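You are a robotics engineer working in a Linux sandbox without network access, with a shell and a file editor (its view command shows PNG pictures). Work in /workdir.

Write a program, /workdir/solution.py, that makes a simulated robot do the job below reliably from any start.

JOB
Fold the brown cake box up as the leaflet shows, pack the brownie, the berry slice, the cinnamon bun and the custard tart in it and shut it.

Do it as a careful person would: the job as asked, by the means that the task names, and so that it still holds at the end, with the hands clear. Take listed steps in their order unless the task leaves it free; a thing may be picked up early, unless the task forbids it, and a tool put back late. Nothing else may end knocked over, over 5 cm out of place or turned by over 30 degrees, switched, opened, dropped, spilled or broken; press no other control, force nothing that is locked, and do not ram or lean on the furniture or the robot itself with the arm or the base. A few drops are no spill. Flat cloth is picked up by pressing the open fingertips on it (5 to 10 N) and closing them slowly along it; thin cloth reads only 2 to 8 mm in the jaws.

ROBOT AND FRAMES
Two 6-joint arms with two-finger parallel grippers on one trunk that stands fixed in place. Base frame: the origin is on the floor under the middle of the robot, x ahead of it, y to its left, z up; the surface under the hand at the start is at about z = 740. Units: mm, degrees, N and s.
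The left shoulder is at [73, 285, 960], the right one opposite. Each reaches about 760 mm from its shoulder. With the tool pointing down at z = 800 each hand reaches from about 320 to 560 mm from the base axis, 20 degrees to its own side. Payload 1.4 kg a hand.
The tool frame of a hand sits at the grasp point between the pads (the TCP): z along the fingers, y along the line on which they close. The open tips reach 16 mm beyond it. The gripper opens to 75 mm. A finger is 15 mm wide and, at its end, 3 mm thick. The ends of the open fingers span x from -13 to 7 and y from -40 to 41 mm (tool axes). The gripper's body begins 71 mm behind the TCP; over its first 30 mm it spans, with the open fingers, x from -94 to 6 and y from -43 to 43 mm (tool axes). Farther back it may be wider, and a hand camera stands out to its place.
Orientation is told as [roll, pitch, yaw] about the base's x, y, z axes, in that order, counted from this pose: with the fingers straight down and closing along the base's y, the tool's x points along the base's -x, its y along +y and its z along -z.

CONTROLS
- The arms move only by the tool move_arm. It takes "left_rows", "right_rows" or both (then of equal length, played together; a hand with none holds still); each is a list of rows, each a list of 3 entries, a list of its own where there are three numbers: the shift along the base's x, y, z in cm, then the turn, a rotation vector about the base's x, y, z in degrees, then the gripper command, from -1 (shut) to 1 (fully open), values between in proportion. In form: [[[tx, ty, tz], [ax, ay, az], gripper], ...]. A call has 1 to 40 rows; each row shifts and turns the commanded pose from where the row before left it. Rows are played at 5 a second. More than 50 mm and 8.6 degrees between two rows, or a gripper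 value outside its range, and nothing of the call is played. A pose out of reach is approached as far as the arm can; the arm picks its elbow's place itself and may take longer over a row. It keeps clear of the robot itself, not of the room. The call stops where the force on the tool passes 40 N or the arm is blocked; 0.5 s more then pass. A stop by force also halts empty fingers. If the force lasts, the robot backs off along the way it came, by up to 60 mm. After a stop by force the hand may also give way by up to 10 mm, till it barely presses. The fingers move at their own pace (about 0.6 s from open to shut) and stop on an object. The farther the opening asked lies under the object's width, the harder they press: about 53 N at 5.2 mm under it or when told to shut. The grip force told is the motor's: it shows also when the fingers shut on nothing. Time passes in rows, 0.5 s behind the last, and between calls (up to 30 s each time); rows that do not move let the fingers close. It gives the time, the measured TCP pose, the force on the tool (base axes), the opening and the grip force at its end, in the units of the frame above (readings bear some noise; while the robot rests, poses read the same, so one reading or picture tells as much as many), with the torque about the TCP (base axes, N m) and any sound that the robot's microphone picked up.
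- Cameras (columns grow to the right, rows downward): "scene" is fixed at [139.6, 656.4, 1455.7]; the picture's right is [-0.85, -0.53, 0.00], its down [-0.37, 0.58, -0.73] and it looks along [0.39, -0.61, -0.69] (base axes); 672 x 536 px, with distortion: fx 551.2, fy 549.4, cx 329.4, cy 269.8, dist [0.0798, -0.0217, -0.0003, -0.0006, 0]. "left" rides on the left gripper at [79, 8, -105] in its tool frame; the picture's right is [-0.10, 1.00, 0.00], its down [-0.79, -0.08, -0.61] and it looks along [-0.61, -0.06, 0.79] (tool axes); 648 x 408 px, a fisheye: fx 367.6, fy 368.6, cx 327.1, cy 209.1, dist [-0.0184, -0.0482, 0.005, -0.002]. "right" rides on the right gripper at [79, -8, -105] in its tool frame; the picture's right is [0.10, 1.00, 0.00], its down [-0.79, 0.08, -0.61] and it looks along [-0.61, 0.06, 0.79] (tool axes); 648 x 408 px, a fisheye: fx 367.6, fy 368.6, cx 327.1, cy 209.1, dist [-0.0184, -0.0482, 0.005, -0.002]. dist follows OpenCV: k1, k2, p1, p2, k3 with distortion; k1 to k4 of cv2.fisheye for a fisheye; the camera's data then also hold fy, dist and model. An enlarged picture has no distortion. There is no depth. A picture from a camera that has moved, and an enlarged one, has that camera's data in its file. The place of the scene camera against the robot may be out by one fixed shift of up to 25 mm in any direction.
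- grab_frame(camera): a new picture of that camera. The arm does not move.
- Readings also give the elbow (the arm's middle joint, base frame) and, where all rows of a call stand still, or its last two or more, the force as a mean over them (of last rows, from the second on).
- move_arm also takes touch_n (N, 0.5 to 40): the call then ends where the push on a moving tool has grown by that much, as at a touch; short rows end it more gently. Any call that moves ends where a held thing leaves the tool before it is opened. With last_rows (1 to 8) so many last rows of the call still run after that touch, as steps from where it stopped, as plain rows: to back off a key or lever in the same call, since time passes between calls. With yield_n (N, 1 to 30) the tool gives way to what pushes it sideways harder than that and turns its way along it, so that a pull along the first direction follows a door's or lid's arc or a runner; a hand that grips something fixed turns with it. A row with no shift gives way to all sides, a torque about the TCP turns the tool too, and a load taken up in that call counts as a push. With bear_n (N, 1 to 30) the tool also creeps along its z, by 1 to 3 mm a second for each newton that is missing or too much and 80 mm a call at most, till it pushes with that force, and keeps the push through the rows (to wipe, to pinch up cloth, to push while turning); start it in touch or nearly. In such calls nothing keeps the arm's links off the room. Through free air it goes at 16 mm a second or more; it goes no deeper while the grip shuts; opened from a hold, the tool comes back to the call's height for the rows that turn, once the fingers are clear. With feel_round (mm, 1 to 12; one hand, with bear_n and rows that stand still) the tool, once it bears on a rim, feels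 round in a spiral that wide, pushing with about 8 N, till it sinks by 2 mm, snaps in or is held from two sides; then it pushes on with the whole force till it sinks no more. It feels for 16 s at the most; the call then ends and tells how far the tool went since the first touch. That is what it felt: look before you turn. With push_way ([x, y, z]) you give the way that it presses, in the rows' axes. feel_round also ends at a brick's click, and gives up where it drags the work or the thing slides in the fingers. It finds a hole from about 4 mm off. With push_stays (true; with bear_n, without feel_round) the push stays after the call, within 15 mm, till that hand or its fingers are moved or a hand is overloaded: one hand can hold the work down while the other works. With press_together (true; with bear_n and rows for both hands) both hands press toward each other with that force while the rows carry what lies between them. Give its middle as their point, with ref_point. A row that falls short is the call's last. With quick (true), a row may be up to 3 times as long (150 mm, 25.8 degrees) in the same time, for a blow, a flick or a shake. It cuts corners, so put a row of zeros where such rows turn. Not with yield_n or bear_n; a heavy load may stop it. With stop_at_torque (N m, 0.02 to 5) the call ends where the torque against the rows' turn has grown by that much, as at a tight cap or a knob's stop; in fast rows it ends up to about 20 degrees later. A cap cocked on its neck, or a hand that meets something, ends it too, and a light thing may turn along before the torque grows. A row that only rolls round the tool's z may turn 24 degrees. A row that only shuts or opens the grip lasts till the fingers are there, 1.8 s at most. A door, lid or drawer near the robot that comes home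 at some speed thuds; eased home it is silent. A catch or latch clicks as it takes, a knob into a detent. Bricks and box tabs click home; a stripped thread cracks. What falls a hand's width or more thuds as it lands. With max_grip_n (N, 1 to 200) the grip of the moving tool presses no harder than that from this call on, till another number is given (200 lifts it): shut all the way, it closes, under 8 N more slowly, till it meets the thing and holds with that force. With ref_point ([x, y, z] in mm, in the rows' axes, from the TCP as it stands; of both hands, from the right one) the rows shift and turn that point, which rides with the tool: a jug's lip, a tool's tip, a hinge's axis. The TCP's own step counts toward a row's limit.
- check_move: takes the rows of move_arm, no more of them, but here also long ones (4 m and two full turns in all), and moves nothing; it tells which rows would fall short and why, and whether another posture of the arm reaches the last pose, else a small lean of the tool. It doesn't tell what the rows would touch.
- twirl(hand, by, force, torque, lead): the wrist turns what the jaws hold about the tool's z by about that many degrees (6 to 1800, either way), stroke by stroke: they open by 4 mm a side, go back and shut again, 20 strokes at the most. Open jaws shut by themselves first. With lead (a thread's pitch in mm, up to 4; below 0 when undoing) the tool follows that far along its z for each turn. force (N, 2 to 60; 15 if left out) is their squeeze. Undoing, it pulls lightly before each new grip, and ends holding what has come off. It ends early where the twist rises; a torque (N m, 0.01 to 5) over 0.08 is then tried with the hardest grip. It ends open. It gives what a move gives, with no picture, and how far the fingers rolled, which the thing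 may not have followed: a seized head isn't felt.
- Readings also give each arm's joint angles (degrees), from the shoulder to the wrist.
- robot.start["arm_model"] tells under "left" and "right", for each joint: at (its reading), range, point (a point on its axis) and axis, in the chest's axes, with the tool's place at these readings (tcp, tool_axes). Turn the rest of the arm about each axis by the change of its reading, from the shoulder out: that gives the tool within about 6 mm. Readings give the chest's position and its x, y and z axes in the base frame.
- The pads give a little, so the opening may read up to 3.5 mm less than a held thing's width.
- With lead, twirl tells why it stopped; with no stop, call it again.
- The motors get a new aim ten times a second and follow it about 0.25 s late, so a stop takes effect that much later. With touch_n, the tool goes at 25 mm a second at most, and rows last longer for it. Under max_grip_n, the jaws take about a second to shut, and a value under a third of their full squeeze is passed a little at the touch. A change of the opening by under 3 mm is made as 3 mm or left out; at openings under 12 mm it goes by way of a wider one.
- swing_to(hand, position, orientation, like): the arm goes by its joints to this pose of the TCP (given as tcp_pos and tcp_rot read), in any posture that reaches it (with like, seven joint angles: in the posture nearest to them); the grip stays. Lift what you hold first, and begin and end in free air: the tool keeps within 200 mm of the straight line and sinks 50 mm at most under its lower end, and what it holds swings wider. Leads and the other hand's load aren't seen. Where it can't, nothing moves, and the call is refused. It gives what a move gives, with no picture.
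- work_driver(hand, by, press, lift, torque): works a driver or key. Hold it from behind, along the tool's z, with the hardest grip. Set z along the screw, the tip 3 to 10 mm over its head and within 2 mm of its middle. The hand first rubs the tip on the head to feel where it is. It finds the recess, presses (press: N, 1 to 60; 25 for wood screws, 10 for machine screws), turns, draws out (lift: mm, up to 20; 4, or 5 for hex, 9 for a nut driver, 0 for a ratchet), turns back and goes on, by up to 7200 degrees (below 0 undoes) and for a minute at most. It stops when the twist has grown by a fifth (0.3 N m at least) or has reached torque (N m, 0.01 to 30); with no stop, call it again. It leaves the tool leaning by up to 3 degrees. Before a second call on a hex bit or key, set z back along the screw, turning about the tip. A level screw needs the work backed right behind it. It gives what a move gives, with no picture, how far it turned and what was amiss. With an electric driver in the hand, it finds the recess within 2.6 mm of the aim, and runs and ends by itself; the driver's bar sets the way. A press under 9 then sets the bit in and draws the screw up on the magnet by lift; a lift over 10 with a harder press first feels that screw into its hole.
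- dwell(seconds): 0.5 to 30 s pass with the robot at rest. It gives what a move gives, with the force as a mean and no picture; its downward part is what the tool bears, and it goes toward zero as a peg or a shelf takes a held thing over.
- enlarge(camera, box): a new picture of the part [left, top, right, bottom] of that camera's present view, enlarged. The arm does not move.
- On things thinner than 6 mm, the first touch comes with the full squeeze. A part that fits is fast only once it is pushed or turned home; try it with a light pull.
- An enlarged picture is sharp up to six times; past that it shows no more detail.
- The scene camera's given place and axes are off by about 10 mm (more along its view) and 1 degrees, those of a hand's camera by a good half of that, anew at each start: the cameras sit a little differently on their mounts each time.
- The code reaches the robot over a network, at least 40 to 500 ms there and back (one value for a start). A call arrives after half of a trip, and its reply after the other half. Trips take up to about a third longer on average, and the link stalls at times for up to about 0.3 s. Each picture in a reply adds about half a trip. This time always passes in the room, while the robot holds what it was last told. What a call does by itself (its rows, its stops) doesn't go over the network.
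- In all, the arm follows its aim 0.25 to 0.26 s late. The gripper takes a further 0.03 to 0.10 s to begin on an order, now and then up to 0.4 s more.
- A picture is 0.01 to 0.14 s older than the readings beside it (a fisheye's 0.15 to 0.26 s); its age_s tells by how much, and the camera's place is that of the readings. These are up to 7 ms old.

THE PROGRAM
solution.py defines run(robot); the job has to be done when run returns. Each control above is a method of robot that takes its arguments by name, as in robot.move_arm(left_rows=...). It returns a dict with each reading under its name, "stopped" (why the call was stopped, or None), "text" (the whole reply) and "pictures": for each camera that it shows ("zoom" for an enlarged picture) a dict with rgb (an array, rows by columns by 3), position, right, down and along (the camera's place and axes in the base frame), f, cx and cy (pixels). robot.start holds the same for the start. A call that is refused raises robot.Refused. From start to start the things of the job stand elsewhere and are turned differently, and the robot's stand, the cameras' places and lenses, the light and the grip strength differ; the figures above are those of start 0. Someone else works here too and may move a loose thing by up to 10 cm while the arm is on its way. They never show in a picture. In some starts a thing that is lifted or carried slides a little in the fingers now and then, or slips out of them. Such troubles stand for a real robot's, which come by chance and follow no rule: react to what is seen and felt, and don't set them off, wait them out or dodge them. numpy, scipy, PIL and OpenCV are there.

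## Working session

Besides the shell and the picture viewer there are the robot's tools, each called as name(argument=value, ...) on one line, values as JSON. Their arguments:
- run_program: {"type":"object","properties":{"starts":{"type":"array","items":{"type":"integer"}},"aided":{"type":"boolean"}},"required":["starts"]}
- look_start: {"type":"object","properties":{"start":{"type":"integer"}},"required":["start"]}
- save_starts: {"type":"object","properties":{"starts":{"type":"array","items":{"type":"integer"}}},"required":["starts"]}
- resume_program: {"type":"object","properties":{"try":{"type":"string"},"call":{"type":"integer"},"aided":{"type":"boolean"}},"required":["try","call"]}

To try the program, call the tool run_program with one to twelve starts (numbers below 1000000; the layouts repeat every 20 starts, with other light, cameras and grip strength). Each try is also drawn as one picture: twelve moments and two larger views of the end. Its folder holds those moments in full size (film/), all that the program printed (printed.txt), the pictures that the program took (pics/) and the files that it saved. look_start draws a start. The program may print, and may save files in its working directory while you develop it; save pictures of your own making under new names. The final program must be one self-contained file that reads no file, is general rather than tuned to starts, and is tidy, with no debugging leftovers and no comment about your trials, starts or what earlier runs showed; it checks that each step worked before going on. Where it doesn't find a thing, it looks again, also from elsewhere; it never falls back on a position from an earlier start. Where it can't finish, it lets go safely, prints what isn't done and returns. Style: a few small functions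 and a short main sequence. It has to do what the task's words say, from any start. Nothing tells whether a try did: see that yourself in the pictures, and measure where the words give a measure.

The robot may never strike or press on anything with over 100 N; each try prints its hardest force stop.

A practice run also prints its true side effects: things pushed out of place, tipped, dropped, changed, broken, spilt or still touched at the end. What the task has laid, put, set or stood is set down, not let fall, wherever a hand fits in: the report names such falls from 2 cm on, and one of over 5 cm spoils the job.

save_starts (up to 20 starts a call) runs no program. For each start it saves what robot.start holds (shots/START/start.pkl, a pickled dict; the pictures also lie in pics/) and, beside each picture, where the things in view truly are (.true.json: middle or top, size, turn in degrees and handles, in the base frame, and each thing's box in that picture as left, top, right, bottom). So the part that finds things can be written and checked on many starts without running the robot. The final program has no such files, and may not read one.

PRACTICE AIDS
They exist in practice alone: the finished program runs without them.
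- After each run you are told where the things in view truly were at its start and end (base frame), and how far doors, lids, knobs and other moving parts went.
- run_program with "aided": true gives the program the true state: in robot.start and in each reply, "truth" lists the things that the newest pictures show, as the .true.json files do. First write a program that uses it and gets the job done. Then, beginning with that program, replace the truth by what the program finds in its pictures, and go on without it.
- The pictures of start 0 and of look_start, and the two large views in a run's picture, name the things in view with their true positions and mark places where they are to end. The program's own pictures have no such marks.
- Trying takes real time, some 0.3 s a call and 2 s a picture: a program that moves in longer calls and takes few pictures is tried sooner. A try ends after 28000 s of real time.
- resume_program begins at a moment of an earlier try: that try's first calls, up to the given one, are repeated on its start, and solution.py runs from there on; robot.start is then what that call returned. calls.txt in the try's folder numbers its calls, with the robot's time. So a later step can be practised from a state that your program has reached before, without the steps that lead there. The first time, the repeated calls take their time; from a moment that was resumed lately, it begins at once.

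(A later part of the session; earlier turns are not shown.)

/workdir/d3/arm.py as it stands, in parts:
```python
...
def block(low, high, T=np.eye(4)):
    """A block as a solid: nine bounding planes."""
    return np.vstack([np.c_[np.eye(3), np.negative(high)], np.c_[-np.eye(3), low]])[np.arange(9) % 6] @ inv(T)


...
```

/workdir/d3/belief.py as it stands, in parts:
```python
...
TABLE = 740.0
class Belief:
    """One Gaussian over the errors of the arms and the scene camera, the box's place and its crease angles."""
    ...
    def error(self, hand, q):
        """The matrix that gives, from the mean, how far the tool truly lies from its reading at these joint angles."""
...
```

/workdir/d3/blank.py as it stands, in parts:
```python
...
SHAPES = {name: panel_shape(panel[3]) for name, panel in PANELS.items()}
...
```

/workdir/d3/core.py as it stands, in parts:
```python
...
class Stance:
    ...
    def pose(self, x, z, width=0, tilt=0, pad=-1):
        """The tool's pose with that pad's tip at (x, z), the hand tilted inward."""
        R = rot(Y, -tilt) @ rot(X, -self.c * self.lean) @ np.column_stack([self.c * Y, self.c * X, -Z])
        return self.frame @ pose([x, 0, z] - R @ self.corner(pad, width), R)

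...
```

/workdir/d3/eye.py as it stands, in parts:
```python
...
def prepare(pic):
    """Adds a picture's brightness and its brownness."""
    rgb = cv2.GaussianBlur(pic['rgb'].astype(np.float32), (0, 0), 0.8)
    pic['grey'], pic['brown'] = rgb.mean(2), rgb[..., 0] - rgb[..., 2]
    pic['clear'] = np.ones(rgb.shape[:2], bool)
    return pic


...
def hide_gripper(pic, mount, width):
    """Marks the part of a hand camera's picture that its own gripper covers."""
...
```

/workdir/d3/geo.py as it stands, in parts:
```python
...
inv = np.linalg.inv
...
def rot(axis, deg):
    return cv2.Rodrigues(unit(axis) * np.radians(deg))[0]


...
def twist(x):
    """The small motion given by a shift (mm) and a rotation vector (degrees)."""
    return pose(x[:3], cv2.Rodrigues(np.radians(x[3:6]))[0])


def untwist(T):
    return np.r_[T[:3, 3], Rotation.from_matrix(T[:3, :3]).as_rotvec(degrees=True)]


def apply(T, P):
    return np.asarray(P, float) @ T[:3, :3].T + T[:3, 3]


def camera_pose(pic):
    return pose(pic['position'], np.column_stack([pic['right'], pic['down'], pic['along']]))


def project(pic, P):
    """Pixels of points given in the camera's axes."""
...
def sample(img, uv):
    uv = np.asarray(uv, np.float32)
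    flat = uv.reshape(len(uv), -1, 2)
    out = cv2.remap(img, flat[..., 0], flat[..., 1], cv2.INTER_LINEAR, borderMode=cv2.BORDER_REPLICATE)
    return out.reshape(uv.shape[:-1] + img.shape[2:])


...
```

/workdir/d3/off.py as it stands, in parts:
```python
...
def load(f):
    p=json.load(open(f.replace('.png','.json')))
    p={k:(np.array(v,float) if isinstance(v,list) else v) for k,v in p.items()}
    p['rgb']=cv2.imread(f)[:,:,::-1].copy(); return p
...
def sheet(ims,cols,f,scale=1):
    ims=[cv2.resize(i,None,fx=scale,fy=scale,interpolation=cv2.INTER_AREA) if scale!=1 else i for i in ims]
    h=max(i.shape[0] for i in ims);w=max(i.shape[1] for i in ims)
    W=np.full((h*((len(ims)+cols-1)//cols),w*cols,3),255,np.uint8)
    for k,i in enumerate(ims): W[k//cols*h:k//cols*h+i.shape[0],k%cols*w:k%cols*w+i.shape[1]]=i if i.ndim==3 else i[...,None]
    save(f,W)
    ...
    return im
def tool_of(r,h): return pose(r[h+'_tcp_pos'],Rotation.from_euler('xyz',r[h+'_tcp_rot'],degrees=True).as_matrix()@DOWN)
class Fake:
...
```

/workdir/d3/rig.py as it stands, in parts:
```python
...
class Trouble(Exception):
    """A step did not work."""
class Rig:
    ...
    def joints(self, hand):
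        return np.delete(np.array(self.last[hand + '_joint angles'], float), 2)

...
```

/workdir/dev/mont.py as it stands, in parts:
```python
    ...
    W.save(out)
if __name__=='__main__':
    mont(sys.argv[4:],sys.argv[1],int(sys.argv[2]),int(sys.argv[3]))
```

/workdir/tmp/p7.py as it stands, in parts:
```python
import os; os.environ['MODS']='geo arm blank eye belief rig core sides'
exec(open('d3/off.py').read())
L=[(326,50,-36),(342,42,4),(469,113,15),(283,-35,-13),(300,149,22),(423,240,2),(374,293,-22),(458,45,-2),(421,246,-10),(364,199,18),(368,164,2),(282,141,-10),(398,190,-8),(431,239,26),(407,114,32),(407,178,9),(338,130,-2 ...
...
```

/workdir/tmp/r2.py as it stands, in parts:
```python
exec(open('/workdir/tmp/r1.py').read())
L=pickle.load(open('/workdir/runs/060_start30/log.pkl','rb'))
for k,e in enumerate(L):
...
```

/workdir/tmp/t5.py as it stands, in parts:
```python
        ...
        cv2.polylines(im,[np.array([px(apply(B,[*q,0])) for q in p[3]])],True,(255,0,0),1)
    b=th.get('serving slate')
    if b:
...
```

View /workdir/tmp/a.png

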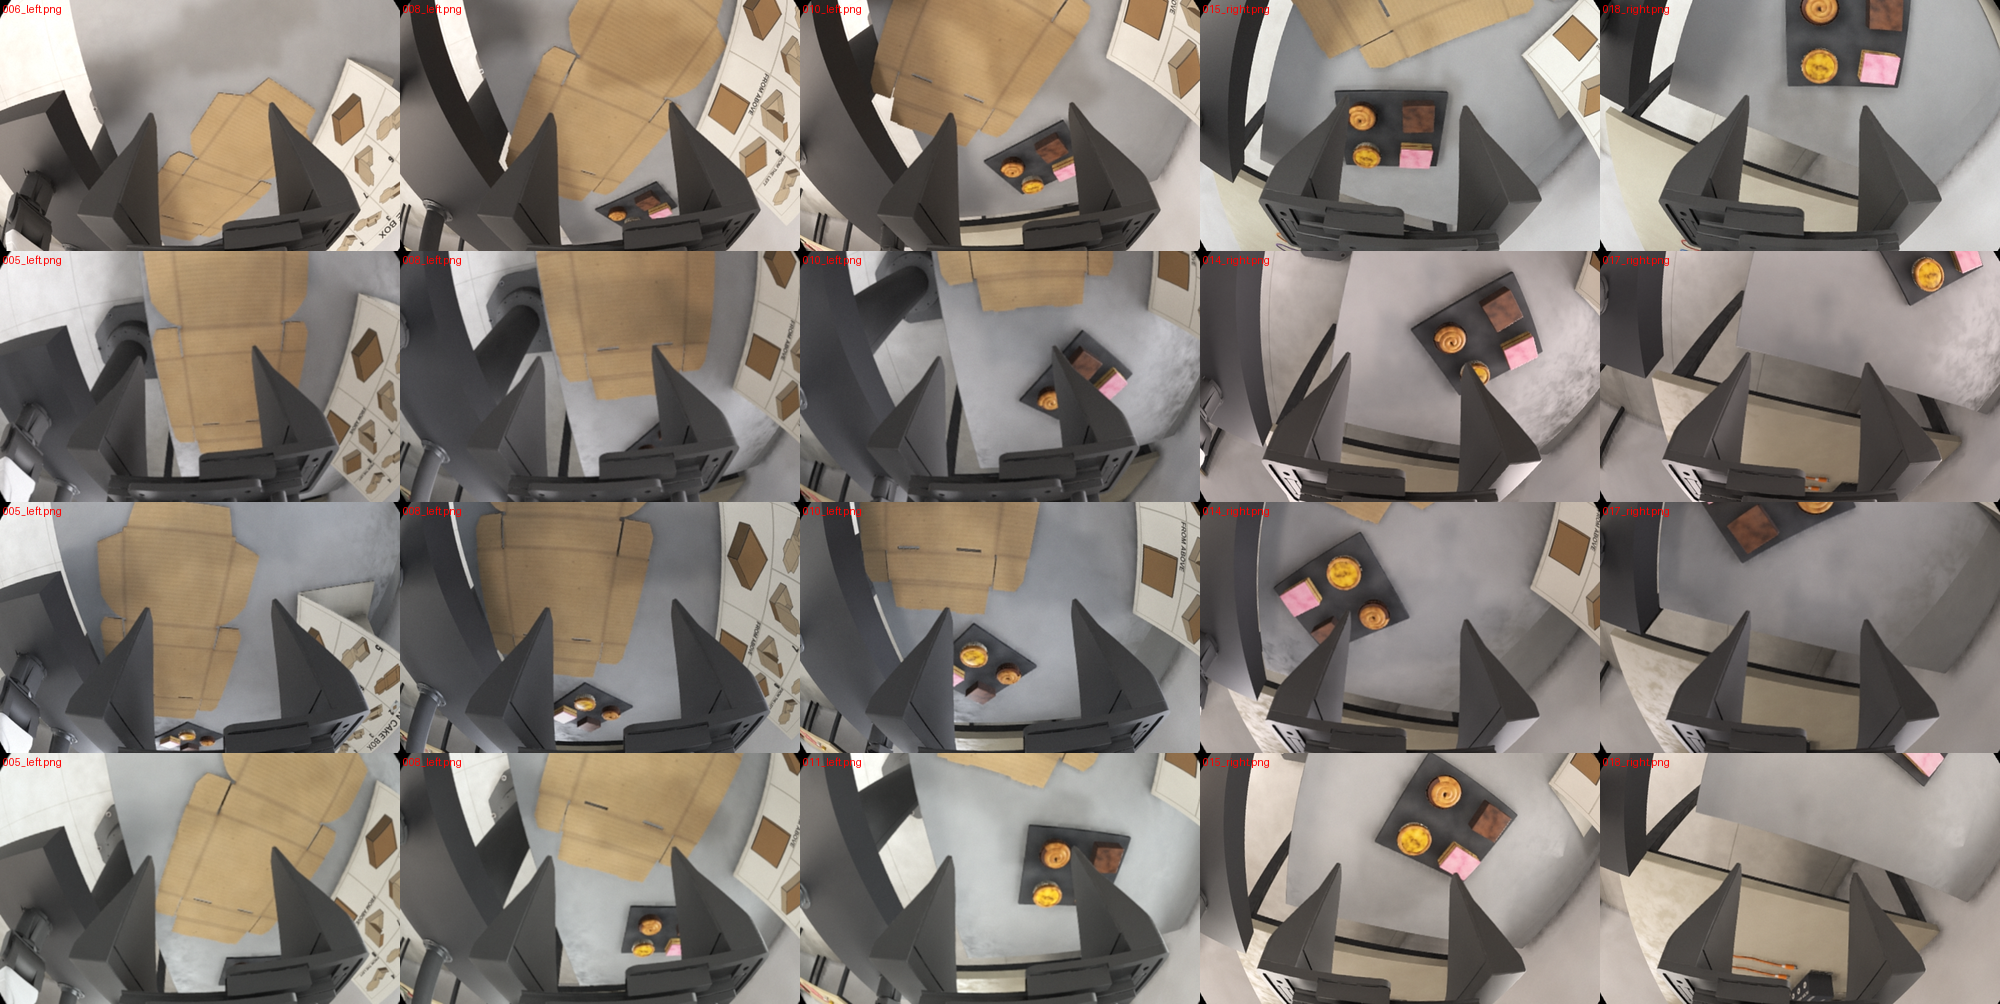

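```bash
cd /workdir; cat > d3/survey.py <<'E'


# ---------------------------------------------------------------- the table

CELL = 3.0
GRID = np.stack(np.meshgrid(np.arange(100, 860, CELL), np.arange(-520, 640, CELL), [TABLE + 4], indexing='ij'), -1)[:, :, 0]


def top_view(views, grid):
    """The colours at a grid of points, each from the nearest camera that shows it, as shares of the table's colour; else NaN."""
    colours, nearest = np.full(grid.shape, np.nan), np.full(grid.shape[:2], np.inf)
    for pic, camera in views:
        P = apply(inv(camera), grid)
        far, uv = np.linalg.norm(P, axis=2), project(pic, P)
        seen = (sample(np.pad(pic['clear'], 1).astype(np.float32), uv + 1) > 0.99) & (P[..., 2] > 0.6 * far)
        rgb = sample(pic['rgb'].astype(np.float32), uv) + 5
        plain = rgb[seen & (np.ptp(rgb, axis=2) < 0.2 * rgb.mean(2)) & (far < 1.3 * far.min() + 20)]
        if len(plain) > 200:
            use = seen & (far < nearest)
            colours[use], nearest[use] = rgb[use] / np.median(plain[plain[:, 1] >= np.percentile(plain[:, 1], 35)], axis=0), far[use]
    return colours


def grown(mask, by):
    """A mask widened by so many cells, or narrowed if that is negative."""
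    disc = cv2.getStructuringElement(cv2.MORPH_ELLIPSE, (2 * abs(by) + 1,) * 2)
    return (cv2.dilate if by > 0 else cv2.erode)(mask.astype(np.uint8), disc) > 0


def patches(mask):
    """The connected parts of a mask, the largest first."""
    count, labels = cv2.connectedComponents(mask.astype(np.uint8))
    return sorted((labels == i for i in range(1, count)), key=lambda patch: -patch.sum())


def frame_round(points):
    """The frame and the half sizes of the smallest rectangle round points on the table."""
    middle, size, turn = cv2.minAreaRect(points[:, :2].astype(np.float32))
    return pose([*middle, TABLE], rot(Z, turn)), np.array(size) / 2


def leaflet_in(mask):
    """The leaflet as a solid: it leans back from the straight edge that it shows to the robot."""
    P = GRID[patches(mask)[0]]
    ways = [rot(Z, a) @ X for a in range(-50, 51)]
    way = max(ways, key=lambda way: np.sum(P @ way < np.percentile(P @ way, 1) + 15))
    frame = pose(TABLE * Z + (np.percentile(P @ way, 1) - 5) * way, np.column_stack([way, np.cross(Z, way), Z]))
    x, y, _ = apply(inv(frame), P).T
    return block([0, y[x < 30].min() - 15, -50], [150, y[x < 30].max() + 15, 290], frame @ pose(R=rot(Y, 15)))


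def table_edge_in(light, bare, start):
    """The x, toward the robot from start, where the brightness first changes all along y."""
    change = cv2.dilate(np.nan_to_num(np.abs(light[2:] - light[:-2])), np.ones((5, 1), np.uint8))
    counted, x = (bare & grown(np.isfinite(light), -2))[1:-1], GRID[1:-1, 0, 0]
    share = ((change > 0.07) & counted).sum(1) / (counted.sum(1) + 40)
    return x[(x < start) & (share > 0.5)].max(initial=GRID[0, 0, 0]) - 5


def furnish(rig, views):
    """Finds the leaflet, the slate and the table's edge in pictures of the table."""
    colours, box = top_view(views, GRID), rig.belief.box()
    light, warmth = np.log(colours.mean(2)), np.log(colours[..., 0] / colours[..., 2])
    local = np.dstack([apply(inv(box), GRID)[..., :2], np.ones(light.shape + (2,))])
    blank = np.any([(local @ planes.T).max(2) < 12 for planes, _, _ in SHAPES.values()], axis=0)
    vivid, dark = grown((np.ptp(colours, axis=2) > 0.3 * colours.max(2)) & ~blank, -2), (light < -0.45) & ~blank
    slates = [p for p in patches(grown(grown(dark | grown(vivid, 3), -4), 4)) if 1500 < p.sum() < 7000 and (p & dark).sum() > 0.3 * p.sum()]
    if not slates:
        raise Trouble('the slate is not found')
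    slate = max(slates, key=lambda p: (p & vivid).sum())
    rig.slate, half = frame_round(GRID[slate])
    rig.furniture = [block([*-half, 0], [*half, 36], rig.slate)]
    paper = grown(grown((warmth > 0.05) & ~blank & ~grown(slate, 5) & (GRID[..., 0] > box[0, 3]), -5), 5)
    if paper.sum() > 500:
        rig.furniture.append(leaflet_in(paper))
    rig.table_edge = table_edge_in(light, ~blank & ~grown(slate, 3), box[0, 3] - 40)
    return colours, slate, paper  # DEBUG
E
cat > tmp/s1.py <<'E'
import os,glob; os.environ['MODS']='geo arm blank eye belief rig core survey'
exec(open('d3/off.py').read())
def views_of(run):
    L=pickle.load(open(run+'/log.pkl','rb')); P=[e for e in L if 'pic' in e]
    b=Belief(); out=[]; seen=set()
    P=[e for e in P if e['r']['clock']<70 and abs(e['r'][e['cam']+'_tcp_pos'][2]-960)<40 and e['r']['clock']>1]
    good=P[-1]; 
    for e in P:
        k=tuple(np.round(e['pic']['position']))
        if k in seen: continue
        seen.add(k); h=e['cam']; pic=prepare(dict(e['pic'])); hide_gripper(pic,e['mount'][h],75)
        q=np.delete(np.array(e['r'][h+'_joint angles'],float),2)
        m=e['mean']
        out.append((pic,camera_pose(pic)@inv(e['told'][h])@twist(b.error(h,q)@m)@e['mount'][h]))
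    b.mean=[e for e in P if e['cam']=='left'][1]['mean']
    return out,b,P[0]['true']
def show(rig,colours,slate,paper,label):
    im=np.nan_to_num(colours*140).clip(0,255).astype(np.uint8)
    G=np.concatenate([GRID,np.ones(GRID.shape[:2]+(1,))],2)
    for s in rig.furniture:
        m=((G@s.T).max(2)<0); im[m&~grown(m,-1)]=(0,255,0)
    im[paper&~grown(paper,-1)]=(255,0,0); im[int((rig.table_edge-100)/3)]=(255,255,0)
    im=np.ascontiguousarray(im[::-1,::-1]); cv2.putText(im,label,(5,20),0,.6,(255,255,255),2); return im
if __name__=='__main__':
    ims=[]
    for run in sorted(glob.glob(sys.argv[1])):
        v,b,t=views_of(run); rig=Fake(); rig.belief=b
        t0=time.time(); r=furnish(rig,v); print(run,len(v),'edge',rig.table_edge,untwist(rig.slate)[[0,1,5]],t.get('serving slate',{}).get('centre'),'%.1fs'%(time.time()-t0))
        ims.append(show(rig,*r,run[-7:]))
    sheet(ims,4 if len(ims)>4 else 2,'tmp/a.png',1 if len(ims)>4 else 1.6)
E
python3 tmp/s1.py 'runs/070*'
```

```text
runs/070_start0 5 edge 191.0 [ 432.3  -249.12   25.71] [428.0, -240.0, 744.0] 0.3s
runs/070_start11 5 edge 140.0 [ 290.5 -215.5   45. ] [298.0, -213.0, 744.0] 0.4s
runs/070_start17 5 edge 227.0 [461.1  -98.81  82.15] None 0.3s
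runs/070_start5 5 edge 287.0 [ 516.37 -112.99   57.26] None 0.3s
```

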